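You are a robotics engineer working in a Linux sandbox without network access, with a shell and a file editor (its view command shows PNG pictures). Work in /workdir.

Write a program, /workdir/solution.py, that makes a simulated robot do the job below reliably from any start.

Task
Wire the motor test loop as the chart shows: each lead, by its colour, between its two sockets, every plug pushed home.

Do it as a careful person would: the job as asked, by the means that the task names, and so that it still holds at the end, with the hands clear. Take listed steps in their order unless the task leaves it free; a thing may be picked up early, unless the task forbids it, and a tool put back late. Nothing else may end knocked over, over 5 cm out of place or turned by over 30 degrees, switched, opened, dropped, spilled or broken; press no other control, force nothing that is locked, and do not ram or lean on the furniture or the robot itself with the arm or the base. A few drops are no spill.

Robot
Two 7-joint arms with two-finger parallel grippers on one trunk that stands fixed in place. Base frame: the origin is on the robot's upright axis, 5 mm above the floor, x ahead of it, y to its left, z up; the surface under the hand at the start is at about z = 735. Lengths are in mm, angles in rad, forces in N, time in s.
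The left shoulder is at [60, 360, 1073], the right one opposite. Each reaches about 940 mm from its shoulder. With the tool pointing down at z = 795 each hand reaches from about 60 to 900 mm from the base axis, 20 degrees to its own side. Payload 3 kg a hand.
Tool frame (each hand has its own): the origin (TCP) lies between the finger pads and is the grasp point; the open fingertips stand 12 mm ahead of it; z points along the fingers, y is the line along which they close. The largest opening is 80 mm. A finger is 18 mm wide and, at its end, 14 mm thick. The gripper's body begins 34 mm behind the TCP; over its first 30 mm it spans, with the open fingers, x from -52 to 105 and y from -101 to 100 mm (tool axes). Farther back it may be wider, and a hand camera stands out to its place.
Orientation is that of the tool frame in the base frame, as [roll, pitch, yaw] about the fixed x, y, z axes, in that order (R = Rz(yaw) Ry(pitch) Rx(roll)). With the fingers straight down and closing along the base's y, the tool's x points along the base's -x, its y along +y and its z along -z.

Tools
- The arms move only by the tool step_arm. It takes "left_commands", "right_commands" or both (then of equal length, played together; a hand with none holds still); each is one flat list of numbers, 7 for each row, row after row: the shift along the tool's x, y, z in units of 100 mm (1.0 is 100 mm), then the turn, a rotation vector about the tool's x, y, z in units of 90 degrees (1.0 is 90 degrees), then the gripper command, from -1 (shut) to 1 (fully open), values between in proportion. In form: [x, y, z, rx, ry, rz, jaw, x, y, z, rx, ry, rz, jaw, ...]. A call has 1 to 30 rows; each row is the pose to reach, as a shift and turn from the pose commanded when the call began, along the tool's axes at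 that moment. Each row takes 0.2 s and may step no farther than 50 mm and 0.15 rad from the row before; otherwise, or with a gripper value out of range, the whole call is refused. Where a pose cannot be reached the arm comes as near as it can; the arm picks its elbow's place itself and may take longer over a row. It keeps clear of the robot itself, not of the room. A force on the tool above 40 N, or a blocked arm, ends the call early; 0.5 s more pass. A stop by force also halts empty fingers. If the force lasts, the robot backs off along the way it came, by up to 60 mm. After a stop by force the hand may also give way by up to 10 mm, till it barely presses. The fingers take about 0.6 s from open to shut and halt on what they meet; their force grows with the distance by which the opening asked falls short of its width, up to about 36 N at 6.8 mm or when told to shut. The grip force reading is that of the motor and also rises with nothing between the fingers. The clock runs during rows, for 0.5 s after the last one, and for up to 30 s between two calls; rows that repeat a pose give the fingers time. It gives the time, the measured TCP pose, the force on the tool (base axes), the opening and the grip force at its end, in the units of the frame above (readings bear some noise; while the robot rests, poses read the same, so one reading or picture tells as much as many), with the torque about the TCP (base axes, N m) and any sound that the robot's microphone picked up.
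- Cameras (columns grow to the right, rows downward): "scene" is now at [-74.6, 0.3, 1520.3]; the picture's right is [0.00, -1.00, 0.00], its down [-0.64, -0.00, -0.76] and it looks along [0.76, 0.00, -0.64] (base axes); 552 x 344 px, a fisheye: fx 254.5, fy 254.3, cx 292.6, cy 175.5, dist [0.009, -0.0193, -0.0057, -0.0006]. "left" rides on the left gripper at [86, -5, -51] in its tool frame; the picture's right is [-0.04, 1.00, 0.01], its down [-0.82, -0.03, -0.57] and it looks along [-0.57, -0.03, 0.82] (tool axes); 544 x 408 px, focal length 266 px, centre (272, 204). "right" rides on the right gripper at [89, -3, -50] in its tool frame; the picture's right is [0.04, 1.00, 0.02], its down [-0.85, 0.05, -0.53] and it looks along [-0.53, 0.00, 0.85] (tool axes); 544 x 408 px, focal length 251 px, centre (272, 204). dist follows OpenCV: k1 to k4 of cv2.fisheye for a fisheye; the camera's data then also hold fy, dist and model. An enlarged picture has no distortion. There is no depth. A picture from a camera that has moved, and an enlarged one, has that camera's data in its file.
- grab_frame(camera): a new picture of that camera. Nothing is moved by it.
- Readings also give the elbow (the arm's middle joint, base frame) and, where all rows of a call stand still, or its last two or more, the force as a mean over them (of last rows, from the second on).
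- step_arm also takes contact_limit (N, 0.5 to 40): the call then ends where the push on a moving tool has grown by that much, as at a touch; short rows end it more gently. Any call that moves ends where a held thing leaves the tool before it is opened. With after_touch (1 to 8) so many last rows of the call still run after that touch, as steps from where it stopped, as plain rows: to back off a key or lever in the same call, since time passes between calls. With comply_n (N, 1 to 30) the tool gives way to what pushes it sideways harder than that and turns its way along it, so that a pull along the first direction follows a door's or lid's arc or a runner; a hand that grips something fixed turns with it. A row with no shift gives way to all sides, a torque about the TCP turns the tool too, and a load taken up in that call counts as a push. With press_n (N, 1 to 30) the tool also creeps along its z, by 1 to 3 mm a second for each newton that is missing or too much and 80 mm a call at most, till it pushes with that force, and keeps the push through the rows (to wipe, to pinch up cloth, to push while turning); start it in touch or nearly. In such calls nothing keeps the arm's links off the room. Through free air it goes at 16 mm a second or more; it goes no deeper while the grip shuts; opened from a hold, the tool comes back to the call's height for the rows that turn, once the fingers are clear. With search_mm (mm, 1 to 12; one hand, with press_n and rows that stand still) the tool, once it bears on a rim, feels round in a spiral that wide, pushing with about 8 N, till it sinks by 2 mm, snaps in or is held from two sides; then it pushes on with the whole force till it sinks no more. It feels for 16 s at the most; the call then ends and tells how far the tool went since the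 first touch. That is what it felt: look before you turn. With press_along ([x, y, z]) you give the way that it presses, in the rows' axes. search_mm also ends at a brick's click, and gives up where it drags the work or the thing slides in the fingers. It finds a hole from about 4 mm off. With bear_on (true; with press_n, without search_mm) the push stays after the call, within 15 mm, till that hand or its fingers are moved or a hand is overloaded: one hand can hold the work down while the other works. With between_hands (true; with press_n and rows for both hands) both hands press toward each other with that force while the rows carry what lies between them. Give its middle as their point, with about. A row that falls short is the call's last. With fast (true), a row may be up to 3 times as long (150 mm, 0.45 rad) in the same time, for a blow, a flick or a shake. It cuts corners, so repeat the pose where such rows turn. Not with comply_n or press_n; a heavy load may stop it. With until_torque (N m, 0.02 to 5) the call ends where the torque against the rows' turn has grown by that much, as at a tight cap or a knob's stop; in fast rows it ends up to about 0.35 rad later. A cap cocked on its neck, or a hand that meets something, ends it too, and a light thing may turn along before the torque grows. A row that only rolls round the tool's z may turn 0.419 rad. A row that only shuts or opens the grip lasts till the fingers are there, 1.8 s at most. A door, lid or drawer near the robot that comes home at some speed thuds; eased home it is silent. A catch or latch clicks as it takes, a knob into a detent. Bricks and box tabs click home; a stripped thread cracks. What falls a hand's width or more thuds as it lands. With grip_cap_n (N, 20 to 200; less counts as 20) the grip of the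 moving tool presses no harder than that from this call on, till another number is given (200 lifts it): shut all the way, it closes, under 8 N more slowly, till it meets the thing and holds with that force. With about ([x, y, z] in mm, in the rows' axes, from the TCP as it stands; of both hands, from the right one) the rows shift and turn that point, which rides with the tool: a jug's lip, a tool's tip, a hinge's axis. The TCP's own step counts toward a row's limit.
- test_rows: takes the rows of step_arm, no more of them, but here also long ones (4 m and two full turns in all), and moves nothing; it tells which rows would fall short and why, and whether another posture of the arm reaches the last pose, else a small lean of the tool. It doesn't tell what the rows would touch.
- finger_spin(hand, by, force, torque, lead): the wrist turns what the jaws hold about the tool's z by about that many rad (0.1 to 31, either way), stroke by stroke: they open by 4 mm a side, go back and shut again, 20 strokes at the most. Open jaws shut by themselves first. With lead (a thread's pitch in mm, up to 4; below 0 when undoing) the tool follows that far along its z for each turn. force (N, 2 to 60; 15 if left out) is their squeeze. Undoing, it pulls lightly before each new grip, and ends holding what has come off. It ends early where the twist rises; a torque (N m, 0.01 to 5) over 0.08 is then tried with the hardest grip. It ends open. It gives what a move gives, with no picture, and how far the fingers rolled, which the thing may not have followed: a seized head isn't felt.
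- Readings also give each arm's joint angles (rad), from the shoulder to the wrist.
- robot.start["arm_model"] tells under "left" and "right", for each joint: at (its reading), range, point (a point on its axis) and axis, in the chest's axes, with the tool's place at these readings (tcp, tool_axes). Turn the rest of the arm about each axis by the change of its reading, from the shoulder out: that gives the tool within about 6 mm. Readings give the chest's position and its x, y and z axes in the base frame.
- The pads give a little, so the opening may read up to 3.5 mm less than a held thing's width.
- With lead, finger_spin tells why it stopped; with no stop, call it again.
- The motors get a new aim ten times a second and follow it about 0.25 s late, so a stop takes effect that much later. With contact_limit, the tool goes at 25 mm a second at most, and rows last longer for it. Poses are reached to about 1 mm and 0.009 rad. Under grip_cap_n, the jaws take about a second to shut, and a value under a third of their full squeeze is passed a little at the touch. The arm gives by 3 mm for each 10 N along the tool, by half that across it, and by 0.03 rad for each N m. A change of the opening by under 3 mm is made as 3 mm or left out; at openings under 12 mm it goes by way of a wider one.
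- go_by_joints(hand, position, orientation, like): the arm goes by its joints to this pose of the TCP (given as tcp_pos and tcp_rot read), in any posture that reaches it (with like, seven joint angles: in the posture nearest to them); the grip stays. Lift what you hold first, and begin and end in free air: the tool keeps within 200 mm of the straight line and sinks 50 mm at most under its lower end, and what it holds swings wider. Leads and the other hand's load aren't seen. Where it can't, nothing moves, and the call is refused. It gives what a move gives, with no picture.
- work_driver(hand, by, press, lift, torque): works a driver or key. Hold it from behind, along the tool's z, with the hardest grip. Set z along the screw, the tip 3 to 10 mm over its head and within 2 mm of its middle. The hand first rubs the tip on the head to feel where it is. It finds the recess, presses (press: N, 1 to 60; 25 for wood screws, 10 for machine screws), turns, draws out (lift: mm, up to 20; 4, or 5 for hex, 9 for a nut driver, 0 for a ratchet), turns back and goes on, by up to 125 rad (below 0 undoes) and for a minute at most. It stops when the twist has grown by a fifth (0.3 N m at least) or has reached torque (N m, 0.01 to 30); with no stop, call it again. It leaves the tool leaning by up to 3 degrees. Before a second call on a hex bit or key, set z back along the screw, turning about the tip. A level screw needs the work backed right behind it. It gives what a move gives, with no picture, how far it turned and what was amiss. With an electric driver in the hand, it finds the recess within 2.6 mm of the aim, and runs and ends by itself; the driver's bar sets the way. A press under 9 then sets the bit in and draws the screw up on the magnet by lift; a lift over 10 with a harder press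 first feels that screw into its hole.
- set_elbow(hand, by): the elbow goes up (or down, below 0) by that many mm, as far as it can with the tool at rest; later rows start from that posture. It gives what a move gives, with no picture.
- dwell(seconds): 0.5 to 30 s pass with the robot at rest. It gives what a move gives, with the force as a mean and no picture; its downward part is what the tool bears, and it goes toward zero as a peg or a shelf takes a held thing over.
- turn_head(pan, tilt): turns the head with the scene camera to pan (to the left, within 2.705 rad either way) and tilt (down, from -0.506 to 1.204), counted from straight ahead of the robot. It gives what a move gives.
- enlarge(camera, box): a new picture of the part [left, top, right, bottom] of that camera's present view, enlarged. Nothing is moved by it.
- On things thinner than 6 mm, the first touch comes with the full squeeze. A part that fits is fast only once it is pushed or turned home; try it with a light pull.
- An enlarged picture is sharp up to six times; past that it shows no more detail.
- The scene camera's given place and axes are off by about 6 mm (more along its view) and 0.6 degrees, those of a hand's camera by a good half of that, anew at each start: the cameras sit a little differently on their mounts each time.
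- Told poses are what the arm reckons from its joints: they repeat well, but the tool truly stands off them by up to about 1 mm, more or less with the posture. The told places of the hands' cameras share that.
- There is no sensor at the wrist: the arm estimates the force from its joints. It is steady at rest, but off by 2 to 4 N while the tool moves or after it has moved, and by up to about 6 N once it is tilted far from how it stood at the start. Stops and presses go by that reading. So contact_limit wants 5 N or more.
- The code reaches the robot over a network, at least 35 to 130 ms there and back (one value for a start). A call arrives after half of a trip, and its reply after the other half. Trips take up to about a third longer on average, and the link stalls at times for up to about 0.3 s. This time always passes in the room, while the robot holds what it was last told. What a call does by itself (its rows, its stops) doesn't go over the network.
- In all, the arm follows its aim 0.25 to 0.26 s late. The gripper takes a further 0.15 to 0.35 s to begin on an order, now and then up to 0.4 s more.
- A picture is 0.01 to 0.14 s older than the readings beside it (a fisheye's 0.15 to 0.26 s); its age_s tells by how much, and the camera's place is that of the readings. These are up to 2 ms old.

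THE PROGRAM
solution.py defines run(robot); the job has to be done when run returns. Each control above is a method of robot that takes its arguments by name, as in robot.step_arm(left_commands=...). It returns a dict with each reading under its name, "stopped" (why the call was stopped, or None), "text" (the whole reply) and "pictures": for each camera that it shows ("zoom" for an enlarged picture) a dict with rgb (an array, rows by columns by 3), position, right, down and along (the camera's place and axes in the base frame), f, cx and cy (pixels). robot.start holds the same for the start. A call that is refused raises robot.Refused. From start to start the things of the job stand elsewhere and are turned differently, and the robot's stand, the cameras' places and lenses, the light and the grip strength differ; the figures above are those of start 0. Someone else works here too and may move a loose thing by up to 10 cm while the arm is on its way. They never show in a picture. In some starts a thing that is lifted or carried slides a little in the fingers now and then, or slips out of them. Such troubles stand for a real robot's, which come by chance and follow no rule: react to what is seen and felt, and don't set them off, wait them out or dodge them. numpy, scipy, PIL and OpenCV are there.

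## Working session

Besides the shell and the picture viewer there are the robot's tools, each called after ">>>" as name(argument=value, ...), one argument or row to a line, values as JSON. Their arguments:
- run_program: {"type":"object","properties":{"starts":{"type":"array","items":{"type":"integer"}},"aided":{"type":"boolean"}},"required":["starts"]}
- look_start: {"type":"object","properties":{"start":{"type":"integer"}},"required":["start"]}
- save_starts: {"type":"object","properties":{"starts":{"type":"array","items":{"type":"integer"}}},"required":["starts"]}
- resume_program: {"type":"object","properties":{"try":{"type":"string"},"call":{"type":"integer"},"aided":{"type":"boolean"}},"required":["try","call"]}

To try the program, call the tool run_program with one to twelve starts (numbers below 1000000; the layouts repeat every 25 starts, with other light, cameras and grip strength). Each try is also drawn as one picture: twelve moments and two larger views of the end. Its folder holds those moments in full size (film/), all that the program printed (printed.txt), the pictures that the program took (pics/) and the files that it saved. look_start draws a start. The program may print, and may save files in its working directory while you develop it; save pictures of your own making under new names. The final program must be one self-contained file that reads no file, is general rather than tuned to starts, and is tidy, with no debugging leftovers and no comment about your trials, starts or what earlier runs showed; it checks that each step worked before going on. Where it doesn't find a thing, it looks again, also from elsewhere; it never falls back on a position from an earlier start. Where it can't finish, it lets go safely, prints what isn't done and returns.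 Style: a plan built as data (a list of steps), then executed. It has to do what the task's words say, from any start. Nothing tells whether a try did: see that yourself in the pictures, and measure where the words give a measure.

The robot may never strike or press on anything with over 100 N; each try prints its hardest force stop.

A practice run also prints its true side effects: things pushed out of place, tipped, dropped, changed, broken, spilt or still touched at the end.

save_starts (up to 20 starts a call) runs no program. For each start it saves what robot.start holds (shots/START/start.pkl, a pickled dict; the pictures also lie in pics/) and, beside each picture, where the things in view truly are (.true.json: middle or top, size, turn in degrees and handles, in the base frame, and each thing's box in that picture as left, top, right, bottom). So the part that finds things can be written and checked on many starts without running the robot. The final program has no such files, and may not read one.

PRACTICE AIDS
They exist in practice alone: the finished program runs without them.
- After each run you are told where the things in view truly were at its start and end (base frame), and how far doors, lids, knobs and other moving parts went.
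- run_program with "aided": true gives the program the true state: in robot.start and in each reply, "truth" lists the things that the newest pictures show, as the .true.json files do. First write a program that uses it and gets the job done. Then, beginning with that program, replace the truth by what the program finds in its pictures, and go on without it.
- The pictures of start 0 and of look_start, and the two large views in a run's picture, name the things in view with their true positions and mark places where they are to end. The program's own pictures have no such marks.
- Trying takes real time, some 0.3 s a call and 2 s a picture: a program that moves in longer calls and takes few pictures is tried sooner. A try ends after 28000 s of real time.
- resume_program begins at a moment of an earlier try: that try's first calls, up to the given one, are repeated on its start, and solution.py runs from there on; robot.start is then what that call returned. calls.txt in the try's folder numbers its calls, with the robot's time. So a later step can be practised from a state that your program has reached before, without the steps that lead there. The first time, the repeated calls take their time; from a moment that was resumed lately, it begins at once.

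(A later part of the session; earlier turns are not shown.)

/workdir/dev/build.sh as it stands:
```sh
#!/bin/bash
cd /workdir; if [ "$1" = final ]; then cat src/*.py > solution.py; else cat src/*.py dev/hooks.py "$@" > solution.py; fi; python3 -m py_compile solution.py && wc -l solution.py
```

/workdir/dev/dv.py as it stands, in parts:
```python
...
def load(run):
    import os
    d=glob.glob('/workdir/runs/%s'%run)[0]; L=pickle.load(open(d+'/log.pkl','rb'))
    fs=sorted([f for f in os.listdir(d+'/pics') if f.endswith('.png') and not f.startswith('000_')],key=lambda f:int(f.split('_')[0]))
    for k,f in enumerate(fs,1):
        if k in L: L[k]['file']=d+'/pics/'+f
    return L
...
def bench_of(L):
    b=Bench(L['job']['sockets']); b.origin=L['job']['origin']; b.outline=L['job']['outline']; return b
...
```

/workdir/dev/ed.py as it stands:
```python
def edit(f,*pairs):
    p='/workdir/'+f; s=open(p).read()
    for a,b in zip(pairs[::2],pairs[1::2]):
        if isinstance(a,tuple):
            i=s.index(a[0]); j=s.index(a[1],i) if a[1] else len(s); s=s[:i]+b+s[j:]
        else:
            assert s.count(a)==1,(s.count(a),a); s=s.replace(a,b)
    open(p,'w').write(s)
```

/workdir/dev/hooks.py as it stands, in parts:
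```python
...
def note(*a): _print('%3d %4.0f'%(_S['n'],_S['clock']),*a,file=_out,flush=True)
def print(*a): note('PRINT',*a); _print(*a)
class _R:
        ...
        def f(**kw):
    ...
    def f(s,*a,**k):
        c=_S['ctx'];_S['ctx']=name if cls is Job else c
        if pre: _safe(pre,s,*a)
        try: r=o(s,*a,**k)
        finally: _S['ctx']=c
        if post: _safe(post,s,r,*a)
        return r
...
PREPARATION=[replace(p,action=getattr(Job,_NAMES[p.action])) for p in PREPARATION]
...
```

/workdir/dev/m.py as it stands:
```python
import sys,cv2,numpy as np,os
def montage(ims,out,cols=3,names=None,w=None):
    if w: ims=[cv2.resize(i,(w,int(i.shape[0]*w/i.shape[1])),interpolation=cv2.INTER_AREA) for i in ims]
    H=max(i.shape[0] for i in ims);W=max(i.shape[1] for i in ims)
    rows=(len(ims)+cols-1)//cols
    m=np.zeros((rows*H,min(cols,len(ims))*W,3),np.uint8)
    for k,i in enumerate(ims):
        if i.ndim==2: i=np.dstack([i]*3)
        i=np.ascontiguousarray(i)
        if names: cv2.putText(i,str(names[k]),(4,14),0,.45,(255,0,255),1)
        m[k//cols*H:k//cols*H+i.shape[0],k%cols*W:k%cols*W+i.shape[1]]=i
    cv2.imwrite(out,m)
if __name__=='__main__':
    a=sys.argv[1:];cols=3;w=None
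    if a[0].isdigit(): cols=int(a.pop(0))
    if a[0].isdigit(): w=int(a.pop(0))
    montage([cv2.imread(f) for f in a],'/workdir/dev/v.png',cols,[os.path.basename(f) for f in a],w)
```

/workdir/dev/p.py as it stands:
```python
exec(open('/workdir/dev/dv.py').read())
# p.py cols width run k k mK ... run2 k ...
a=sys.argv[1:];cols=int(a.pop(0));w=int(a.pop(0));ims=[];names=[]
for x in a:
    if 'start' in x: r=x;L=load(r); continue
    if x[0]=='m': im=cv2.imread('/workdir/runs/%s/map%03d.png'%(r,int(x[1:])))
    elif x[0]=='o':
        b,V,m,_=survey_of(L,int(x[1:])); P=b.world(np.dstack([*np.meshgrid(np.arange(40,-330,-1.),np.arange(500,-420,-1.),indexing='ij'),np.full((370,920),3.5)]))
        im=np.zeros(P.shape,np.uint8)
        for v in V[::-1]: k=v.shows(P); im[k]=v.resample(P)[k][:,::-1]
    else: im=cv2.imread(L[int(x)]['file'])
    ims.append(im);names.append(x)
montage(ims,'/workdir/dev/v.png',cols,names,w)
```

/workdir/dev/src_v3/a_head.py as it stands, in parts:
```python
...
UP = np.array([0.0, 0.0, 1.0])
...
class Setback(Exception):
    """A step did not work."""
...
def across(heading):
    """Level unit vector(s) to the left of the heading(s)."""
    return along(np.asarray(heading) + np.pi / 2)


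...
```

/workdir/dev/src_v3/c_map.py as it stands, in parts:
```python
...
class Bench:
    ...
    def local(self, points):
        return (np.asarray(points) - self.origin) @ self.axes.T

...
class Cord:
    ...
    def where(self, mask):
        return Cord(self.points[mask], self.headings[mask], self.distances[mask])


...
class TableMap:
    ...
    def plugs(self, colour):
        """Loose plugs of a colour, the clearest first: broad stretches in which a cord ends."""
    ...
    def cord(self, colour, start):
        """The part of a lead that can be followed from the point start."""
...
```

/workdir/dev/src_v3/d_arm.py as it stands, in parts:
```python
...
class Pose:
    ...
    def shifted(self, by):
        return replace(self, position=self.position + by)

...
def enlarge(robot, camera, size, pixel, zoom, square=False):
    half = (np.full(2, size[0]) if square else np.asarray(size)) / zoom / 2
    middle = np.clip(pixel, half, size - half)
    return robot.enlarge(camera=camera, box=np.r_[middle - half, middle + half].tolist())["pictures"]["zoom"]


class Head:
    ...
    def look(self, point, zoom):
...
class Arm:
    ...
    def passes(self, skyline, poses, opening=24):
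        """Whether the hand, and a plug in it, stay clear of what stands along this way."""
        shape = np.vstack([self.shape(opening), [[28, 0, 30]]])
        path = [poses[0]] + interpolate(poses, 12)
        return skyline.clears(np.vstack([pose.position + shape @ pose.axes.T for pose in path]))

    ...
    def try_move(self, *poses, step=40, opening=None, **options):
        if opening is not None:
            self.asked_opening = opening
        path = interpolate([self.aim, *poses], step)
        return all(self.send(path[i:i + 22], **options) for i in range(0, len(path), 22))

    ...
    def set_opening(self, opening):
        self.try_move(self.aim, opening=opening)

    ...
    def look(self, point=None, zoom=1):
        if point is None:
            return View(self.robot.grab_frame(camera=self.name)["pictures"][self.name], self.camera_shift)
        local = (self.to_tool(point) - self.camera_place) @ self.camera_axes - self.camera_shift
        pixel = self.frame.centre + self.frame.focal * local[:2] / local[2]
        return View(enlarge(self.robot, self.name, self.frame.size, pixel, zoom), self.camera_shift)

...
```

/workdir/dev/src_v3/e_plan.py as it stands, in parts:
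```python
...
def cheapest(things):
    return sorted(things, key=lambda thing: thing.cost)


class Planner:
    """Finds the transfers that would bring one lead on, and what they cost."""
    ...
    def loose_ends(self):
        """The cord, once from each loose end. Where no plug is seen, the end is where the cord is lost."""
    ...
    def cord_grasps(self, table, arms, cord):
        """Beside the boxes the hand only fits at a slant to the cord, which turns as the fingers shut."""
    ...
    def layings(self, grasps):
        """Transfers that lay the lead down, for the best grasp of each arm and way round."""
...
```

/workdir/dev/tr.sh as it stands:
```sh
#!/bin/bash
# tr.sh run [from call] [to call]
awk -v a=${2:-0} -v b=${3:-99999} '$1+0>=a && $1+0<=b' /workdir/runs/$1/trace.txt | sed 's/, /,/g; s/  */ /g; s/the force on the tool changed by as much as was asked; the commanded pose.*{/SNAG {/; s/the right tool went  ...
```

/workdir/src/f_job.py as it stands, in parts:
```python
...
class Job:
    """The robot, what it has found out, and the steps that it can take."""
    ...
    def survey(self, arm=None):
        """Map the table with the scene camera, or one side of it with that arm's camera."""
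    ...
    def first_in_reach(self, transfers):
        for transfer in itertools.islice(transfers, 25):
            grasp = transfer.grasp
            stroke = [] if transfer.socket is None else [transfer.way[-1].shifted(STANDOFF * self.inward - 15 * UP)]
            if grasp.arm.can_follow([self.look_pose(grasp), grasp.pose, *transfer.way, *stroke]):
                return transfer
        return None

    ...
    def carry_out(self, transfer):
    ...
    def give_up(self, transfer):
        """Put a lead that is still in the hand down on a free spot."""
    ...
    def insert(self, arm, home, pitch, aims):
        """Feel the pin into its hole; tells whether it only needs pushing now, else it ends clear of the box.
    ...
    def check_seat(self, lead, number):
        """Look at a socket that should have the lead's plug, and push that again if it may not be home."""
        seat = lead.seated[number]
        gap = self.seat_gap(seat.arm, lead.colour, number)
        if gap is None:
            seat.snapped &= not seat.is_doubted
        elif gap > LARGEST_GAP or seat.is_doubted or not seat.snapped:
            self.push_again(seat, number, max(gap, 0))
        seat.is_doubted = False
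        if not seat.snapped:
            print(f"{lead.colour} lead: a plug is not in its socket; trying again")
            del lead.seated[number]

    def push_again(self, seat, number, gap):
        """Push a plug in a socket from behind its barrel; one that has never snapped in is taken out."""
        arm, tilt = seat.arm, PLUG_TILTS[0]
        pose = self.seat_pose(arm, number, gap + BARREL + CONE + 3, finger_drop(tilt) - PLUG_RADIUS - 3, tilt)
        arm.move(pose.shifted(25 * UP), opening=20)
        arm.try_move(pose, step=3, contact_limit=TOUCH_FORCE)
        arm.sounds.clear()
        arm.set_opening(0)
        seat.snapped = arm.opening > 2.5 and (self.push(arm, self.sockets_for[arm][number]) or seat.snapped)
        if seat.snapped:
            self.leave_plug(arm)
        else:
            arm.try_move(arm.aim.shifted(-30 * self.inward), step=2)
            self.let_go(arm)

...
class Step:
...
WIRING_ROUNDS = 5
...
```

```bash
cd /workdir && python3 - <<'E'
exec(open('dev/ed.py').read())
edit('src/f_job.py',
'''            seat.snapped &= not seat.is_doubted
''','''            seat.snapped = seat.snapped and not seat.is_doubted and not self.has_stray_plug(lead)
''',
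'''    def push_again(''','''    def has_stray_plug(self, lead):
        """Whether more of a lead's plugs lie on the table than it has open sockets."""
        return len(self.survey().plugs(lead.colour)) > len(lead.open_sockets)

    def push_again(''')
E
cat > dev/e44.py <<'E'
# reject some plugs at the socket, so that they are laid down with a kink
_pi=Job.plug_in
def _rej(j,hold,lead,n):
    k=_S['inj']=_S.get('inj',-1)+1
    if k in (0,1,4,5,8): raise Setback('INJECTED')
    return _pi(j,hold,lead,n)
Job.plug_in=_rej
E
dev/build.sh dev/e44.py
```

```text
1930 solution.py
```

>>> run_program(
  starts=[50,51,52,53,54,55],
  aided=true,
)

```text
start 50: the program ran to its end; ended at 1321 s after 727 calls; force stops 0; side effects: none; picture: runs/036_start50/film.png
truly, at the start (base frame, mm): red test lead middle [628.0, -26.0, 738.0]; red plug middle [672.0, 196.0, 741.0], turned -31.0 degrees; red plug middle [633.0, -252.0, 741.0], turned 165.0 degrees; yellow test lead middle [595.0, 81.0, 739.0]; yellow plug middle [668.0, 297.0, 741.0], turned -3.0 degrees; green test lead middle [740.0, 32.0, 739.0]; green plug middle [799.0, 247.0, 741.0], turned 150.0 degrees; green plug middle [739.0, -190.0, 741.0], turned 137.0 degrees; blue test lead middle [584.0, 27.0, 738.0]; blue plug middle [560.0, 270.0, 741.0], turned 7.0 degrees; blue plug middle [608.0, -215.0, 741.0], turned 13.0 degrees; black test lead middle [706.0, 5.0, 738.0]; black plug middle [766.0, 237.0, 741.0], turned -15.0 degrees; black plug middle [727.0, -225.0, 741.0], turned -140.0 degrees; orange fuse link middle [705.0, 452.0, 749.0], turned -154.0 degrees; white switch module middle [836.0, 392.0, 753.0], turned -88.0 degrees
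truly, at the end (base frame, mm): red test lead middle [674.0, 145.0, 747.0]; red plug middle [785.0, 67.0, 768.0], turned -96.0 degrees; yellow test lead middle [673.0, -26.0, 749.0]; yellow plug middle [789.0, 113.0, 768.0], turned 82.0 degrees; yellow plug middle [758.0, -192.0, 768.0], turned -97.0 degrees; green test lead middle [649.0, -270.0, 752.0]; green plug middle [745.0, -321.0, 768.0], turned -97.0 degrees; green plug middle [763.0, -146.0, 768.0], turned -96.0 degrees; blue test lead middle [644.0, -148.0, 748.0]; blue plug middle [750.0, -275.0, 768.0], turned 85.0 degrees; blue plug middle [772.0, -63.0, 768.0], turned 87.0 degrees; black test lead middle [683.0, 119.0, 751.0]; black plug middle [802.0, 242.0, 768.0], turned 84.0 degrees; orange fuse link middle [705.0, 452.0, 749.0], turned -154.0 degrees; brown spares box lid flap middle [629.0, -617.0, 737.0], turned to 0.0 degrees (shut 90.0, open 0.0); black dimmer knob middle [746.0, 499.0, 744.0], turned -74.0 degrees
truly, parts that move: brown spares box lid flap turns from 90 (shut) to 0 (open) degrees: 0 at the start, 0 to 0 on the way, 0 at the end; brown spares box left lid wing turns from 90 (shut) to 0 (open) degrees: 0 at the start, 0 to 0 on the way, 0 at the end; brown spares box lid turns from 90 (shut) to 0 (open) degrees: 0 at the start, 0 to 0 on the way, 0 at the end
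black lead: INJECTED; trying again
black lead: INJECTED; trying again
green lead: INJECTED; trying again
green lead: INJECTED; trying again
red lead: INJECTED; trying again
All leads are connected.

start 51: the program ran to its end; ended at 1193 s after 620 calls; force stops 0; side effects: none; picture: runs/036_start51/film.png
truly, at the start (base frame, mm): red test lead middle [726.0, 75.0, 738.0]; red plug middle [765.0, 310.0, 738.0], turned 2.0 degrees; red plug middle [652.0, -154.0, 738.0], turned 167.0 degrees; yellow test lead middle [606.0, -26.0, 735.0]; yellow plug middle [620.0, 200.0, 738.0], turned 150.0 degrees; yellow plug middle [522.0, -223.0, 738.0], turned -47.0 degrees; green test lead middle [715.0, -43.0, 737.0]; green plug middle [723.0, 201.0, 738.0], turned 0.0 degrees; green plug middle [692.0, -286.0, 738.0], turned 178.0 degrees; blue test lead middle [649.0, 32.0, 736.0]; blue plug middle [680.0, 272.0, 738.0], turned 166.0 degrees; blue plug middle [620.0, -208.0, 738.0], turned -12.0 degrees; black test lead middle [728.0, -118.0, 735.0]; black plug middle [756.0, 124.0, 738.0], turned 166.0 degrees; black plug middle [710.0, -360.0, 738.0], turned 2.0 degrees; orange fuse link middle [715.0, 345.0, 746.0], turned -86.0 degrees
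truly, at the end (base frame, mm): red test lead middle [672.0, 102.0, 746.0]; red plug middle [804.0, 167.0, 765.0], turned -96.0 degrees; red plug middle [791.0, 37.0, 765.0], turned -96.0 degrees; yellow test lead middle [679.0, -54.0, 748.0]; yellow plug middle [796.0, 82.0, 765.0], turned 78.0 degrees; yellow plug middle [765.0, -222.0, 764.0], turned -104.0 degrees; green test lead middle [639.0, -247.0, 745.0]; green plug middle [770.0, -177.0, 765.0], turned -96.0 degrees; green plug middle [753.0, -351.0, 765.0], turned -96.0 degrees; blue test lead middle [651.0, -182.0, 747.0]; blue plug middle [778.0, -92.0, 765.0], turned 83.0 degrees; blue plug middle [757.0, -306.0, 765.0], turned 84.0 degrees; black test lead middle [688.0, 91.0, 747.0]; black plug middle [808.0, 211.0, 765.0], turned 85.0 degrees; black plug middle [783.0, -47.0, 765.0], turned 84.0 degrees; orange fuse link middle [715.0, 345.0, 746.0], turned -86.0 degrees
truly, parts that move: brown spares box lid flap turns from 90 (shut) to 0 (open) degrees: 0 at the start, 0 to 0 on the way, 0 at the end
black lead: INJECTED; trying again
black lead: INJECTED; trying again
green lead: INJECTED; trying again
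green lead: INJECTED; trying again
red lead: INJECTED; trying again
All leads are connected.

start 52: the program ran to its end; ended at 1124 s after 590 calls; force stops 0; side effects: none; picture: runs/036_start52/film.png
truly, at the start (base frame, mm): red test lead middle [698.0, -26.0, 737.0]; red plug middle [705.0, 203.0, 739.0], turned -20.0 degrees; red plug middle [591.0, -221.0, 738.0], turned 133.0 degrees; yellow test lead middle [542.0, -65.0, 735.0]; yellow plug middle [528.0, 155.0, 739.0], turned 14.0 degrees; yellow plug middle [482.0, -286.0, 739.0], turned -56.0 degrees; green test lead middle [668.0, -122.0, 737.0]; green plug middle [756.0, 102.0, 738.0], turned -21.0 degrees; green plug middle [556.0, -322.0, 739.0], turned 149.0 degrees; blue test lead middle [562.0, -111.0, 735.0]; blue plug middle [625.0, 120.0, 739.0], turned 131.0 degrees; blue plug middle [523.0, -343.0, 739.0], turned 116.0 degrees; black test lead middle [635.0, -117.0, 736.0]; black plug middle [663.0, 97.0, 739.0], turned -175.0 degrees; black plug middle [619.0, -331.0, 738.0], turned -43.0 degrees
truly, at the end (base frame, mm): red test lead middle [667.0, 59.0, 746.0]; red plug middle [776.0, -27.0, 767.0], turned 78.0 degrees; red plug middle [805.0, 99.0, 767.0], turned 77.0 degrees; yellow test lead middle [651.0, -114.0, 749.0]; yellow plug middle [787.0, 19.0, 767.0], turned -103.0 degrees; yellow plug middle [719.0, -281.0, 767.0], turned -117.0 degrees; green test lead middle [605.0, -268.0, 744.0]; green plug middle [730.0, -234.0, 767.0], turned 77.0 degrees; green plug middle [691.0, -408.0, 767.0], turned -103.0 degrees; blue test lead middle [607.0, -236.0, 746.0]; blue plug middle [748.0, -154.0, 767.0], turned -101.0 degrees; blue plug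 middle [701.0, -361.0, 767.0], turned 81.0 degrees; black test lead middle [679.0, 32.0, 746.0]; black plug middle [816.0, 146.0, 767.0], turned -102.0 degrees; black plug middle [758.0, -107.0, 767.0], turned 77.0 degrees; orange fuse link middle [744.0, 367.0, 745.0], turned -134.0 degrees
truly, parts that move: brown spares box lid flap turns from 90 (shut) to 0 (open) degrees: 0 at the start, 0 to 0 on the way, 0 at the end
red lead: INJECTED; trying again
red lead: INJECTED; trying again
black lead: INJECTED; trying again
black lead: INJECTED; trying again
green lead: INJECTED; trying again
All leads are connected.

start 53: the program ran to its end; ended at 1191 s after 682 calls; force stops 0; side effects: tl red lead a on the floor; tl red lead b on the floor; picture: runs/036_start53/film.png
truly, at the start (base frame, mm): red test lead middle [690.0, 88.0, 740.0]; red plug middle [776.0, 287.0, 742.0], turned 113.0 degrees; red plug middle [633.0, -145.0, 742.0], turned 167.0 degrees; yellow test lead middle [571.0, 88.0, 739.0]; yellow plug middle [591.0, 315.0, 742.0], turned -38.0 degrees; yellow plug middle [536.0, -127.0, 742.0], turned 134.0 degrees; green test lead middle [714.0, -60.0, 739.0]; green plug middle [796.0, 160.0, 743.0], turned -7.0 degrees; green plug middle [711.0, -281.0, 743.0], turned -138.0 degrees; blue test lead middle [615.0, 25.0, 739.0]; blue plug middle [689.0, 244.0, 742.0], turned 145.0 degrees; blue plug middle [584.0, -209.0, 742.0], turned -27.0 degrees; black test lead middle [667.0, -105.0, 739.0]; black plug middle [698.0, 137.0, 742.0], turned 141.0 degrees; black plug middle [639.0, -347.0, 742.0], turned -3.0 degrees; orange fuse link middle [765.0, 440.0, 750.0], turned -63.0 degrees
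truly, at the end (base frame, mm): red test lead middle [542.0, 433.0, 1.0]; red plug middle [320.0, 449.0, 3.0], turned 64.0 degrees; yellow test lead middle [669.0, -33.0, 752.0]; yellow plug middle [788.0, 109.0, 770.0], turned -94.0 degrees; yellow plug middle [756.0, -197.0, 770.0], turned -96.0 degrees; green test lead middle [635.0, -211.0, 749.0]; green plug middle [743.0, -326.0, 770.0], turned -92.0 degrees; green plug middle [761.0, -150.0, 770.0], turned -96.0 degrees; blue test lead middle [640.0, -154.0, 751.0]; blue plug middle [748.0, -279.0, 770.0], turned 84.0 degrees; blue plug middle [770.0, -67.0, 770.0], turned 84.0 degrees; black test lead middle [676.0, 108.0, 751.0]; black plug middle [801.0, 238.0, 770.0], turned -96.0 degrees; black plug middle [775.0, -20.0, 770.0], turned 84.0 degrees; black dimmer knob middle [704.0, 454.0, 745.0], turned -59.0 degrees; brown spares box lid flap middle [627.0, -621.0, 739.0], turned to 0.0 degrees (shut 90.0, open 0.0)
truly, parts that move: brown spares box lid flap turns from 90 (shut) to 0 (open) degrees: 0 at the start, 0 to 0 on the way, 0 at the end
green lead: INJECTED; trying again
green lead: INJECTED; trying again
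green lead: seen from close by, it cannot be taken there; trying again
black lead: the fingers do not hold it (they are 0.0 mm apart); trying again
black lead: INJECTED; trying again
black lead: INJECTED; trying again
blue lead: the fingers do not hold it (they are 0.0 mm apart); trying again
blue lead: INJECTED; trying again
Could not plug in an end: no lead can be taken as it lies
Could not plug in an end: no lead can be taken as it lies
Could not plug in an end: no lead can be taken as it lies
Could not plug in an end: no lead can be taken as it lies
Could not plug in an end: no lead can be taken as it lies
Not done: the red lead(s).

start 54: the program ran to its end; ended at 1346 s after 717 calls; force stops 0; side effects: none; picture: runs/036_start54/film.png
truly, at the start (base frame, mm): red test lead middle [623.0, 292.0, 743.0]; red plug middle [580.0, 531.0, 746.0], turned 93.0 degrees; red plug middle [667.0, 54.0, 746.0], turned -174.0 degrees; yellow test lead middle [569.0, 49.0, 744.0]; yellow plug middle [495.0, 255.0, 746.0], turned -35.0 degrees; yellow plug middle [644.0, -162.0, 746.0], turned 158.0 degrees; green test lead middle [686.0, 151.0, 743.0]; green plug middle [644.0, 374.0, 746.0], turned -26.0 degrees; green plug middle [674.0, -66.0, 746.0], turned 169.0 degrees; blue test lead middle [585.0, 157.0, 743.0]; blue plug middle [557.0, 397.0, 746.0], turned 176.0 degrees; blue plug middle [644.0, -77.0, 746.0], turned 14.0 degrees; black test lead middle [754.0, 151.0, 743.0]; black plug middle [715.0, 388.0, 746.0], turned 179.0 degrees; black plug middle [781.0, -87.0, 746.0], turned -168.0 degrees; orange fuse link middle [598.0, 596.0, 755.0], turned -95.0 degrees
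truly, at the end (base frame, mm): red test lead middle [607.0, 357.0, 758.0]; red plug middle [736.0, 290.0, 773.0], turned 104.0 degrees; red plug middle [707.0, 417.0, 773.0], turned 102.0 degrees; yellow test lead middle [661.0, 157.0, 754.0]; yellow plug middle [726.0, 334.0, 773.0], turned -76.0 degrees; yellow plug middle [794.0, 37.0, 773.0], turned -77.0 degrees; green test lead middle [699.0, -32.0, 757.0]; green plug middle [823.0, -90.0, 773.0], turned 104.0 degrees; green plug middle [784.0, 80.0, 773.0], turned 102.0 degrees; blue test lead middle [676.0, 24.0, 754.0]; blue plug middle [765.0, 164.0, 773.0], turned -77.0 degrees; blue plug middle [813.0, -47.0, 773.0], turned -77.0 degrees; black test lead middle [615.0, 314.0, 756.0]; black plug middle [697.0, 460.0, 773.0], turned -76.0 degrees; black plug middle [755.0, 207.0, 773.0], turned -77.0 degrees; orange fuse link middle [598.0, 596.0, 755.0], turned -95.0 degrees
truly, parts that move: brown spares box lid flap turns from 90 (shut) to 0 (open) degrees: 0 at the start, 0 to 0 on the way, 0 at the end; brown spares box left lid wing turns from 90 (shut) to 0 (open) degrees: 0 at the start, 0 to 0 on the way, 0 at the end
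black lead: INJECTED; trying again
black lead: INJECTED; trying again
red lead: INJECTED; trying again
red lead: INJECTED; trying again
green lead: it is caught on something; trying again
green lead: INJECTED; trying again
yellow lead: the plug does not go in; trying again
All leads are connected.

start 55: the program ran to its end; ended at 1164 s after 614 calls; force stops 0; side effects: none; picture: runs/036_start55/film.png
truly, at the start (base frame, mm): red test lead middle [721.0, 112.0, 753.0]; red plug middle [744.0, 322.0, 755.0], turned -64.0 degrees; red plug middle [690.0, -105.0, 755.0], turned 168.0 degrees; yellow test lead middle [574.0, -82.0, 754.0]; yellow plug middle [604.0, 147.0, 755.0], turned 169.0 degrees; yellow plug middle [605.0, -314.0, 755.0], turned 0.0 degrees; green test lead middle [738.0, -131.0, 752.0]; green plug middle [776.0, 100.0, 755.0], turned -178.0 degrees; green plug middle [718.0, -369.0, 755.0], turned 173.0 degrees; blue test lead middle [575.0, -150.0, 753.0]; blue plug middle [562.0, 76.0, 755.0], turned -19.0 degrees; blue plug middle [619.0, -367.0, 755.0], turned 135.0 degrees; black test lead middle [623.0, -21.0, 753.0]; black plug middle [730.0, 194.0, 755.0], turned 155.0 degrees; black plug middle [518.0, -234.0, 755.0], turned -81.0 degrees
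truly, at the end (base frame, mm): red test lead middle [680.0, 108.0, 760.0]; red plug middle [787.0, 21.0, 781.0], turned -98.0 degrees; red plug middle [806.0, 149.0, 781.0], turned -100.0 degrees; yellow test lead middle [669.0, -73.0, 760.0]; yellow plug middle [794.0, 65.0, 781.0], turned -98.0 degrees; yellow plug middle [750.0, -236.0, 781.0], turned 115.0 degrees; green test lead middle [624.0, -275.0, 760.0]; green plug middle [731.0, -365.0, 781.0], turned 82.0 degrees; green plug middle [756.0, -192.0, 781.0], turned 82.0 degrees; blue test lead middle [636.0, -202.0, 762.0]; blue plug middle [737.0, -321.0, 781.0], turned -98.0 degrees; blue plug middle [768.0, -108.0, 781.0], turned -104.0 degrees; black test lead middle [682.0, 82.0, 763.0]; black plug middle [775.0, -64.0, 781.0], turned 81.0 degrees; black plug middle [813.0, 194.0, 781.0], turned 83.0 degrees; black dimmer knob middle [711.0, 454.0, 757.0], turned -108.0 degrees
truly, parts that move: brown spares box lid flap turns from 90 (shut) to 0 (open) degrees: 0 at the start, 0 to 0 on the way, 0 at the end
green lead: the fingers do not hold it (they are 0.4 mm apart); trying again
green lead: INJECTED; trying again
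green lead: INJECTED; trying again
red lead: INJECTED; trying again
red lead: INJECTED; trying again
yellow lead: INJECTED; trying again
All leads are connected.
```

```bash
cd /workdir; cat > dev/t21.py <<'E'
exec(open('/workdir/dev/dv.py').read())
# t21.py run colour : how a lead's plugs moved
L=load(sys.argv[1]); b=bench_of(L); last=None
print('outline',b.local(b.outline)[:,:2].min(0),b.local(b.outline)[:,:2].max(0))
for k in sorted(x for x in L if isinstance(x,int)):
    t=[b.local(o['centre']).round(-1).astype(int).tolist() for o in L[k]['truth'] or [] if o['name'].startswith(sys.argv[2])]
    if t and t!=last and L[k]['ctx']=='survey': print(k,L[k]['call'],t); last=t
E
python3 dev/t21.py 036_start53 red | head -30; dev/tr.sh 036_start53 60 330 | grep -v " saw \|insert\|push\| == " | cut -c1-140
```

```text
outline [-300.1 -376.2] [172.4 624. ]
26 50 [[-110, 120, 0], [-40, 330, 0], [-140, -110, 0]]
39 127 [[-110, 120, 0], [-40, 330, 0], [-140, -110, 10]]
67 240 [[-110, 120, 0], [-40, 330, 0], [-140, -120, 10]]
72 269 [[-130, 110, 0], [-40, 330, 10], [-150, -130, 10]]
102 416 [[-290, 450, -740], [-510, 440, -730], [-50, 440, -730]]
 65 85 touch 0.4 op 15.0
 75 94 do p32 green R at [-52,-239] lead -42 hand -22 tilt 44 op 28 front 17 cost 1.2/1.7 -> socket 6 top [-93,-240] land [-185,-280] -37
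 81 105 took rise 0.2 op 9.8 grip 32
 86 138 PRINT green lead: INJECTED; trying again
 90 151 reply 7 (right hand): SNAG {} [0.0,0.7,-0.3] 9.7
104 168 do p37 green R at [-190,-280] lead -98 hand -78 tilt 44 op 28 front 17 cost 2.0/2.7 -> socket 6 top [-103,-280] land [-215,-260] -42
110 178 took rise 0.1 op 10.1 grip 32
115 212 PRINT green lead: INJECTED; trying again
133 239 test right hand would fall short: row 7,8,9,10,11,12,13 (row 7: joint 7 at its end (1 is at the shoulder); short by 24.0 mm and 0
134 239 test right hand would fall short: row 7,8,9,10,11,12,13 (row 7: joint 7 at its end (1 is at the shoulder); short by 24.0 mm and 0
135 239 test right hand would fall short: row 7,8,9,10,11,12,13 (row 7: joint 7 at its end (1 is at the shoulder); short by 20.0 mm and 0
136 239 test right hand would fall short: row 7,8,9,10,11,12 (row 7: joint 7 at its end (1 is at the shoulder); short by 20.0 mm and 0.454
136 239 PRINT green lead: seen from close by,it cannot be taken there; trying again
146 249 do p46 green R at [-209,-270] lead -84 hand -84 tilt 30 op 22 front 19 cost 0.5/1.3 -> socket 6 top [-103,-270] land [-215,-240] -38
152 259 took rise 0.3 op 10.0 grip 32
153 259 sight p47 tilt 30 -0.3 pitch -17/[0,-18]
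156 262 took rise 0.3 op 9.9 grip 32
157 262 sight p48 tilt 20 1.0 pitch -17/[0,-17]
174 315 seat p51 6 True -0.2 [[-200,-221,6,90],[-11,-107,33,91]]
184 325 do p55 green R at [-204,-218] lead -38 hand 0 tilt 30 op 40 front 15 cost 2.2/2.2 -> socket 9
190 335 took rise 0.5 op 9.3 grip 32
205 361 seat p59 9 True 0.0 [[-11,-284,33,90],[-11,-107,33,90]]
215 370 do p63 black R at [-113,-309] lead -91 hand -71 tilt 44 op 28 front 17 cost 1.2/2.4 -> socket 4 top [-103,-280] land [-155,110] 17
221 381 took rise -0.1 op 9.3 grip 32
222 381 sight p64 tilt 44 -2.4 pitch -4/[0]
225 384 took rise -0.1 op 9.5 grip 31
229 388 took rise -0.1 op 9.3 grip 32
231 391 reply 3 (right hand): the held thing left the tool; the commanded pose is now the measured one {} [-0.3,1.1,-2.2] 0.0
231 391 PRINT black lead: the fingers do not hold it (they are 0.0 mm apart); trying again
246 408 do p70 black R at [-115,-318] lead -88 hand -68 tilt 30 op 28 front 17 cost 1.4/3.5 -> socket 4 top [-103,-280] land [-105,-180] -28
252 418 took rise 0.3 op 9.7 grip 32
257 452 PRINT black lead: INJECTED; trying again
278 488 test left hand would fall short: row 7,8,9,10 (row 7: joint 7 at its end (1 is at the shoulder); short by 34.0 mm and 2.251 rad; ano
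279 488 do p76 black L at [-105,-131] lead -99 hand -54 tilt 30 op 38 front 72 cost 2.5/6.4 -> lay [-74,36] 0
285 499 took rise -0.5 op 2.5 grip 32
303 529 do p80 black L at [-134,-172] lead -59 hand -39 tilt 30 op 28 front 17 cost 1.2/1.7 -> socket 4 top [-103,-40] land [-145,360] 47
309 539 took rise -0.4 op 9.5 grip 32
316 580 PRINT black lead: INJECTED; trying again
```

```bash
cd /workdir && dev/tr.sh 036_start53 300 420 | cut -c1-170; python3 - <<'E'
exec(open('/workdir/dev/dv.py').read())
L=load('036_start53'); b=bench_of(L); last=None
for k in range(78,104):
    t=[b.local(o['centre']).round().astype(int).tolist() for o in L[k]['truth'] or [] if o['name'].startswith('red')]
    if t and t!=last: print(k,L[k]['call'],L[k]['ctx'],t); last=t
E
ls runs/036_start53/film
```

```text
300 524 == p79 black L at [-134,-175] lead -59 hand -21 tilt 30 op 40 front 15 cost 1.8/2.3 -> socket 4 top [-103,-40] land [-145,360] 47
300 524 saw [([-131,-178],-59,0.94),([-89,-139],-105,0.92)] [[-131,-177,6,89],[-90,-138,8,76]]
303 529 do p80 black L at [-134,-172] lead -59 hand -39 tilt 30 op 28 front 17 cost 1.2/1.7 -> socket 4 top [-103,-40] land [-145,360] 47
309 539 took rise -0.4 op 9.5 grip 32
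316 580 PRINT black lead: INJECTED; trying again
331 597 == p84 black L at [-145,386] lead 73 hand 73 tilt 30 op 22 front 19 cost 0.0/0.6 -> socket 4 top [-103,280] land [-145,360] 47
331 597 saw [([-143,394],73,0.94),([-62,-3],-4,0.9)] [[-62,-2,7,82],[-141,395,6,86]]
334 601 do p85 black L at [-144,388] lead 72 hand 72 tilt 30 op 22 front 19 cost 0.0/0.6 -> socket 4 top [-103,280] land [-145,360] 47
340 613 took rise -0.4 op 9.3 grip 33
341 613 sight p86 tilt 30 -1.0 pitch -3/[-4]
351 655 insert p88 True nose -1.1 pitch -3/[-3] rest0 |-5.4,0.1,-0.3
353 660 push True c11.1,-0.3,0.0 c11.0,-0.1,-0.1
357 665 seat p89 4 True -0.3 [[-161,319,6,90],[-10,24,33,90]]
364 671 == p92 black L at [-171,316] lead 12 hand 12 tilt 30 op 22 front 19 cost 0.0/0.0 -> socket 0
364 671 saw [([-163,318],11,0.93)] [[-161,319,6,90],[-10,24,33,90]]
367 675 do p93 black L at [-169,318] lead 12 hand 12 tilt 30 op 22 front 19 cost 0.0/0.0 -> socket 0
373 684 took rise -0.4 op 9.7 grip 32
382 699 insert p96 True nose -0.2 pitch 3/[2] rest0 |-5.1,0.1,0.1
384 704 push True c10.7,-0.3,-0.7 c10.6,-0.0,-0.7
388 710 seat p97 0 True 0.2 [[-11,283,33,90],[-10,24,33,90]]
395 715 == p100 red L at [-121,196] lead 91 hand 91 tilt 0 op 15 front 174 cost 1.6/5.4 -> lay [-143,368] 100
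395 715 saw [([-146,-125],-74,0.93),([-43,330],43,0.86)] [[-41,331,6,90],[-147,-126,6,90]]
398 719 do p101 red L at [-120,197] lead 91 hand 91 tilt 0 op 15 front 173 cost 1.6/5.4 -> lay [-143,368] 100
404 730 took rise -0.4 op 2.3 grip 32
419 755 == p104 blue R at [-140,-177] lead -73 hand -73 tilt 30 op 22 front 19 cost 0.0/0.6 -> socket 5 top [-103,-180] land [-105,-150] -18
419 755 saw [([-138,-184],-73,0.95),([-126,277],58,0.92)] [[-124,279,6,90],[-139,-184,6,90]]
78 298 survey [[-130, 113, 2], [-41, 331, 6], [-147, -126, 6]]
87 346 plug_in [[-131, 114, 2], [-41, 331, 6], [-147, -126, 6]]
89 357 check_seat [[-130, 114, 2], [-41, 331, 6], [-147, -126, 6]]
102 416 survey [[-287, 451, -735], [-512, 444, -734], [-53, 442, -730]]
103 417 survey [[-288, 451, -736], [-511, 444, -734], [-53, 443, -734]]
00_0s.png
01_34s.png
02_60s.png
03_97s.png
04_165s.png
05_254s.png
06_342s.png
07_495s.png
08_706s.png
09_940s.png
10_1061s.png
11_1191s.png
```

```bash
cd /workdir && python3 dev/p.py 2 760 036_start53 o100 m100 o104 101; sed -n 404,416p runs/036_start53/calls.txt | tr '\n' ';'
```

```text
404 729.8 s step_arm;405 738.8 s step_arm;406 739.6 s step_arm;407 742.8 s step_arm;408 744.9 s step_arm;409 746.1 s step_arm;410 747.2 s step_arm;411 749.0 s step_arm;412 750.5 s step_arm;413 751.7 s step_arm;414 753.9 s step_arm;415 754.6 s go_by_joints;416 754.7 s enlarge;
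```

View /workdir/dev/v.png

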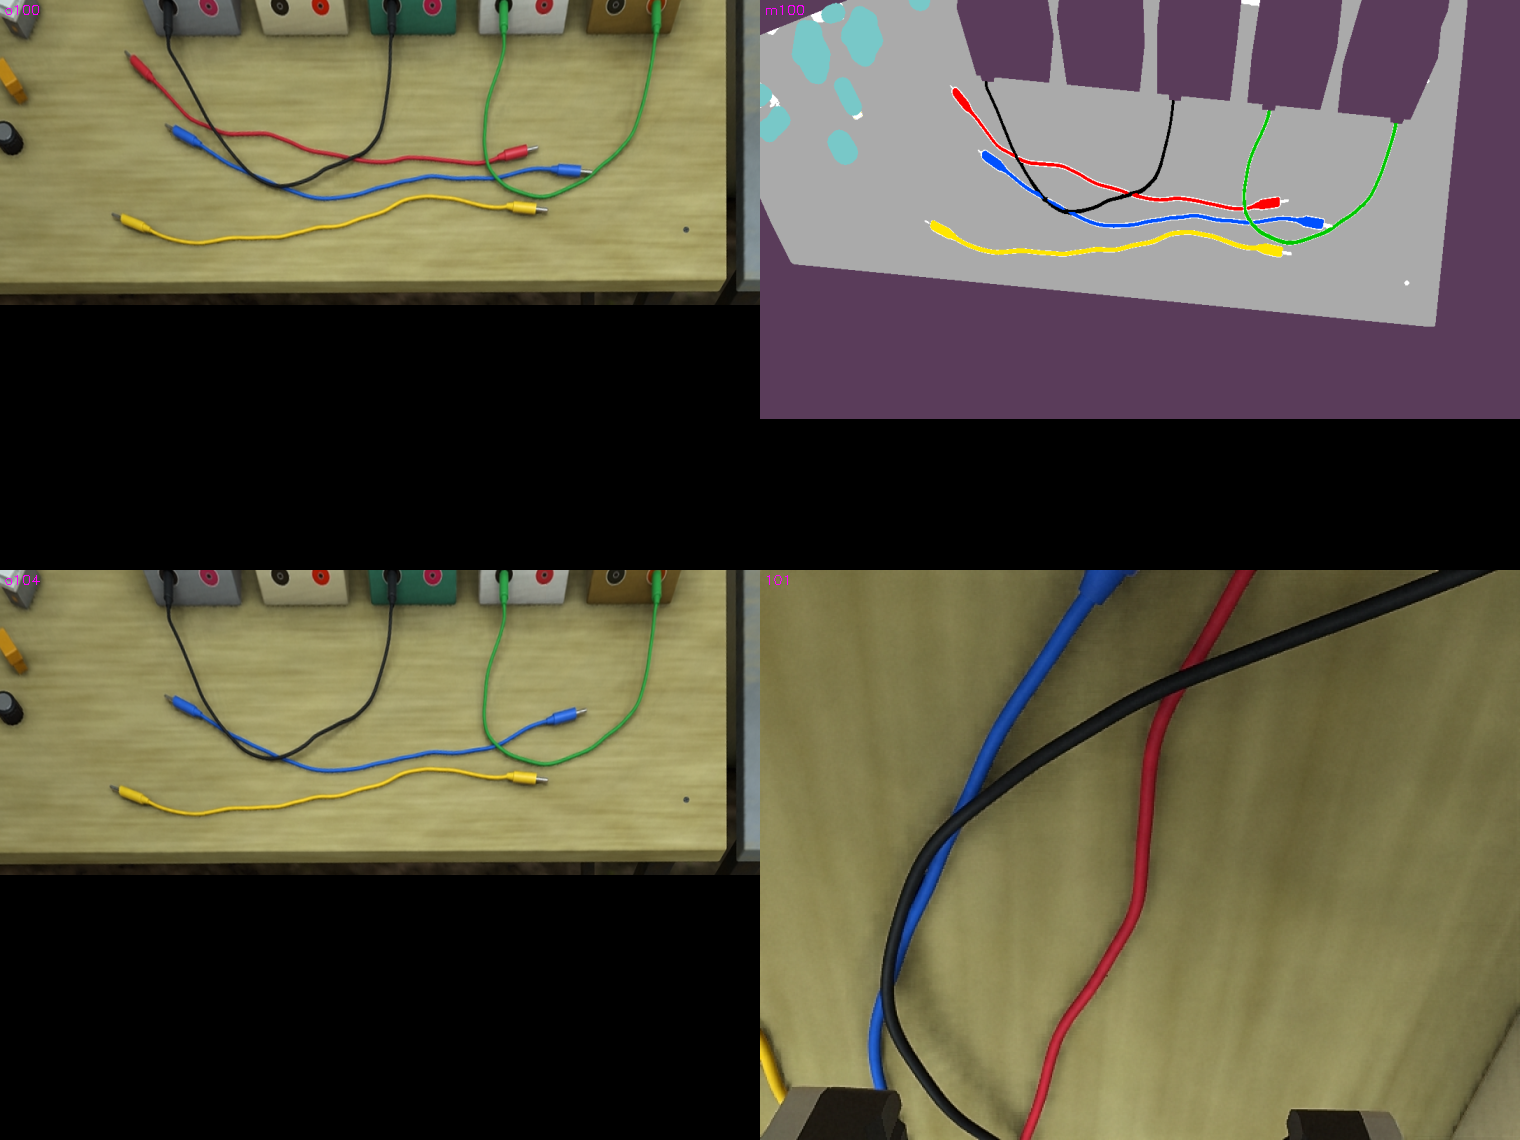

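```bash
cd /workdir && cat > solution.py <<'E'
def run(robot):
    r=robot.grab_frame(camera='left')
    print([(o['name'],o['centre']) for o in r.get('truth',[]) if 'red' in o['name']],robot.dwell(seconds=0.5)['left_tcp_pos'])
    robot.enlarge(camera='left',box=[100,110,444,368])
    robot.step_arm(left_commands=[0,0,-.35,0,0,0,.875, 0,0,-.7,0,0,0,.875, 0,0,-1.,0,0,0,.875])
    r=robot.grab_frame(camera='left')
    robot.enlarge(camera='left',box=[100,110,444,368])
    print([(o['name'],o['centre']) for o in r.get('truth',[]) if 'red' in o['name']])
E
```

```text
(no output)
```

>>> resume_program(
  try="036_start53",
  call=412,
  aided=true,
)

```text
start 53: the program ran to its end; ended at 779 s after 6 calls; force stops 0; side effects: none; picture: runs/037_start53/film.png
truly, at the start (base frame, mm): red test lead middle [690.0, 88.0, 740.0]; red plug middle [776.0, 287.0, 742.0], turned 113.0 degrees; red plug middle [633.0, -145.0, 742.0], turned 167.0 degrees; yellow test lead middle [571.0, 88.0, 739.0]; yellow plug middle [591.0, 315.0, 742.0], turned -38.0 degrees; yellow plug middle [536.0, -127.0, 742.0], turned 134.0 degrees; green test lead middle [714.0, -60.0, 739.0]; green plug middle [796.0, 160.0, 743.0], turned -7.0 degrees; green plug middle [711.0, -281.0, 743.0], turned -138.0 degrees; blue test lead middle [615.0, 25.0, 739.0]; blue plug middle [689.0, 244.0, 742.0], turned 145.0 degrees; blue plug middle [584.0, -209.0, 742.0], turned -27.0 degrees; black test lead middle [667.0, -105.0, 739.0]; black plug middle [698.0, 137.0, 742.0], turned 141.0 degrees; black plug middle [639.0, -347.0, 742.0], turned -3.0 degrees; orange fuse link middle [765.0, 440.0, 750.0], turned -63.0 degrees
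truly, at the end (base frame, mm): red test lead middle [641.0, 133.0, 744.0]; red plug middle [670.0, -38.0, 743.0], turned 66.0 degrees; yellow test lead middle [568.0, 82.0, 739.0]; yellow plug middle [554.0, -155.0, 743.0], turned 12.0 degrees; green test lead middle [637.0, -208.0, 747.0]; green plug middle [743.0, -326.0, 770.0], turned -87.0 degrees; green plug middle [761.0, -150.0, 770.0], turned -96.0 degrees; blue test lead middle [614.0, 24.0, 739.0]; blue plug middle [688.0, 244.0, 743.0], turned 143.0 degrees; blue plug middle [591.0, -213.0, 743.0], turned -18.0 degrees; black test lead middle [502.0, -269.0, 741.0]; black plug middle [598.0, -311.0, 743.0], turned 102.0 degrees; black plug middle [637.0, -291.0, 746.0], turned 28.0 degrees; orange fuse link middle [765.0, 440.0, 750.0], turned -63.0 degrees; black dimmer knob middle [704.0, 454.0, 745.0], turned -59.0 degrees; white switch module middle [850.0, 420.0, 754.0], turned -119.0 degrees
truly, parts that move: brown spares box lid flap turns from 90 (shut) to 0 (open) degrees: 0 at the start, 0 to 0 on the way, 0 at the end
[('red test lead', [641.0, 133.0, 744.0]), ('red plug', [708.0, 338.0, 743.0]), ('red plug', [670.0, -38.0, 743.0])] [689.8, 174.3, 796.0]
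[('red test lead', [641.0, 133.0, 744.0]), ('red plug', [708.0, 338.0, 743.0]), ('red plug', [670.0, -38.0, 743.0])]
```

```bash
cd /workdir && ls runs/037_start53/pics; python3 - <<'E'
import cv2,glob,sys
sys.path.insert(0,'dev')
from m import montage
fs=sorted(glob.glob('runs/037_start53/pics/*.png'))[-4:]
montage([cv2.imread(f) for f in fs],'dev/v.png',2,[f[-14:] for f in fs],620)
E
```

```text
460_left.json
460_left.png
462_zoom.json
462_zoom.png
464_left.json
464_left.png
465_zoom.json
465_zoom.png
```

View /workdir/dev/v.png

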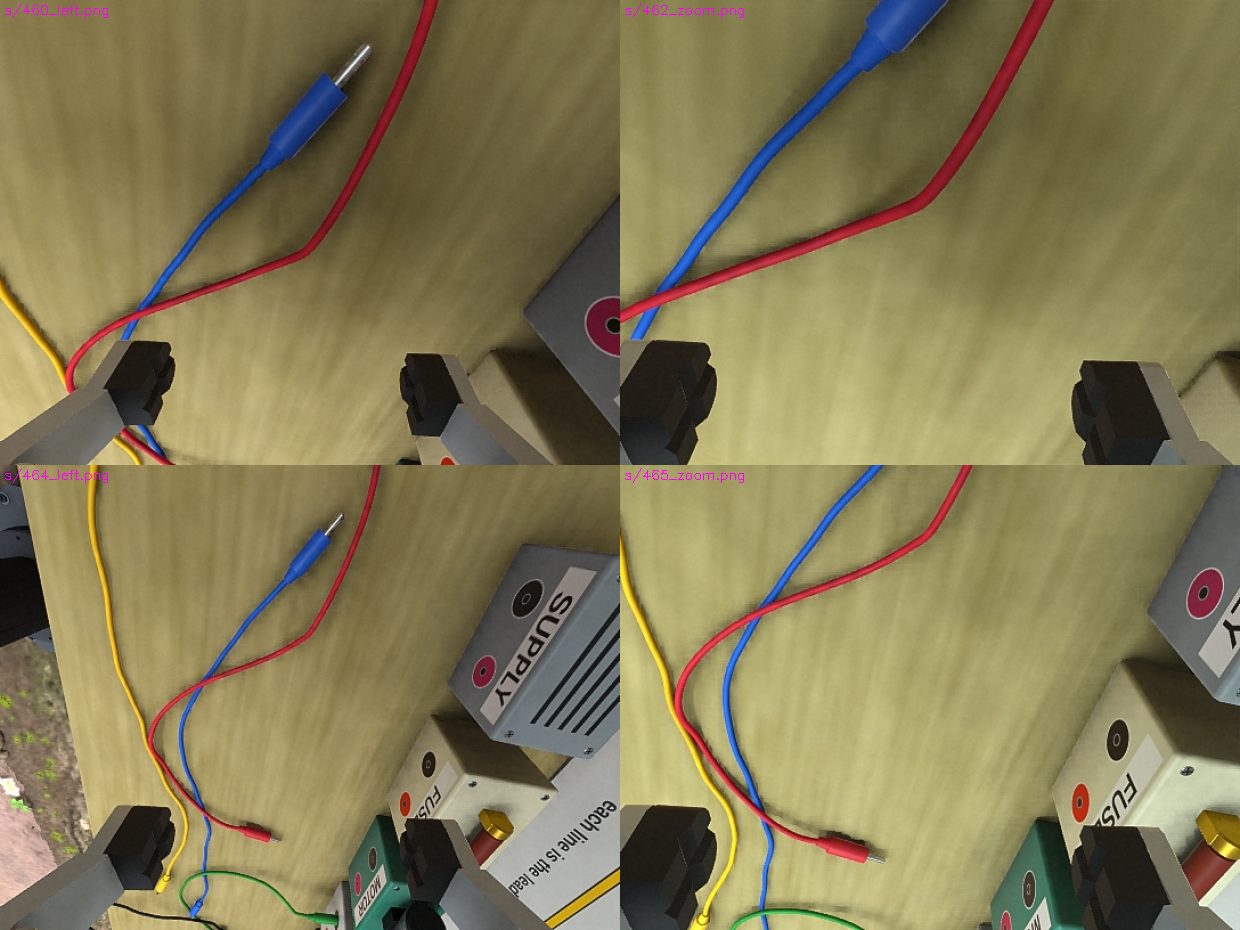

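```bash
cd /workdir && python3 - <<'E'
exec(open('/workdir/dev/dv.py').read())
L=load('036_start53'); print([o for o in L[100]['truth'] if 'red test' in o['name']])
E
cat > dev/e45.py <<'E'
# many cord relays with different releases
def _top(j,arm,c,tag):
    _S['ctx']=tag; arm.look(); o=[o for o in _S['truth'] or [] if o['name']==c+' test lead']
    return int(o[0]['foot_top_z'][1]-j.bench.table_z) if o else -1
def _rel(j,arm):
    c,v=_S['col'],_S['var']; z=[]; base=arm.aim
    wide=lambda a,b: next((w for w in (75,55,35) if arm.passes(j.skyline,[a,b],w)),20)
    up=lambda h: base.shifted(h*UP)
    if v==0:
        arm.set_opening(20); z.append(_top(j,arm,c,'r0')); arm.try_move(up(12),step=5); arm.set_opening(wide(up(12),up(45))); arm.try_move(up(45),step=7)
    elif v==1:
        arm.set_opening(14); z.append(_top(j,arm,c,'r0')); arm.try_move(up(45),step=7); arm.set_opening(wide(up(45),up(45)))
    else:
        arm.try_move(up(30),step=7); arm.set_opening(wide(up(30),up(45))); z.append(_top(j,arm,c,'r0')); arm.try_move(up(45),step=7)
    arm.try_move(up(130),step=25); z.append(_top(j,arm,c,'high')); k=_S['pic']
    if z[-1]>90:
        for s in (1,-1):
            low=up(4); side=low.shifted(s*45*across(base.heading))
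            if not arm.passes(j.skyline,[low,side],arm.opening): z.append('noroom'); continue
            arm.try_move(low,step=15,contact_limit=8); arm.try_move(side,step=8,contact_limit=8); arm.try_move(side.shifted(126*UP),step=20); z.append(_top(j,arm,c,'high')); base=side.shifted(-4*UP)
            if z[-1]<90: break
        else: note('   STUCK'); _S['stuck']=1
    note('   REL',v,c,'front %.0f tilt %.0f op %.0f'%(_S['g'].to_front,np.degrees(base.tilt),arm.opening),z,'p%d'%k)
Job.release=_rel
def _trial(j):
    rng=np.random.default_rng(int(j.bench.origin[0]*10))
    for i in range(21):
        if _S.get('stuck'): raise RuntimeError('stuck')
        sv=j.survey(); lead=j.leads[i%5]; pl=Planner(sv,j.skyline,j.arms,lead); lo=rng.choice([60,110,150,190])
        ts=[t for cord in pl.loose_ends() for t in pl.layings(pl.cord_grasps(sv,j.arms,cord.where((cord.distances>lo))))]
        t=j.first_in_reach(cheapest(ts))
        if not t: continue
        _S.update(col=lead.colour,var=i%3,g=t.grasp)
        try: j.carry_out(t)
        except Setback as e: note('setback',e); j.give_up(t)
PREPARATION.append(Step('trial',_trial)); WIRING_ROUNDS=0
E
dev/build.sh dev/e45.py
```

```text
[{'name': 'red test lead', 'centre': [665.0, 82.0, 739.0], 'corners': [[621.0, -132.0, 742.0], [621.0, -132.0, 742.0], [758.0, 274.0, 742.0], [758.0, 274.0, 742.0]], 'top_z': 742.0}]
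1959 solution.py
```

```bash
cd /workdir && sed -i "s/o\[0\]\['foot_top_z'\]\[1\]/o[0].get('top_z',o[0].get('foot_top_z',[0,0])[1])/" dev/e45.py && dev/build.sh dev/e45.py
```

```text
1959 solution.py
```

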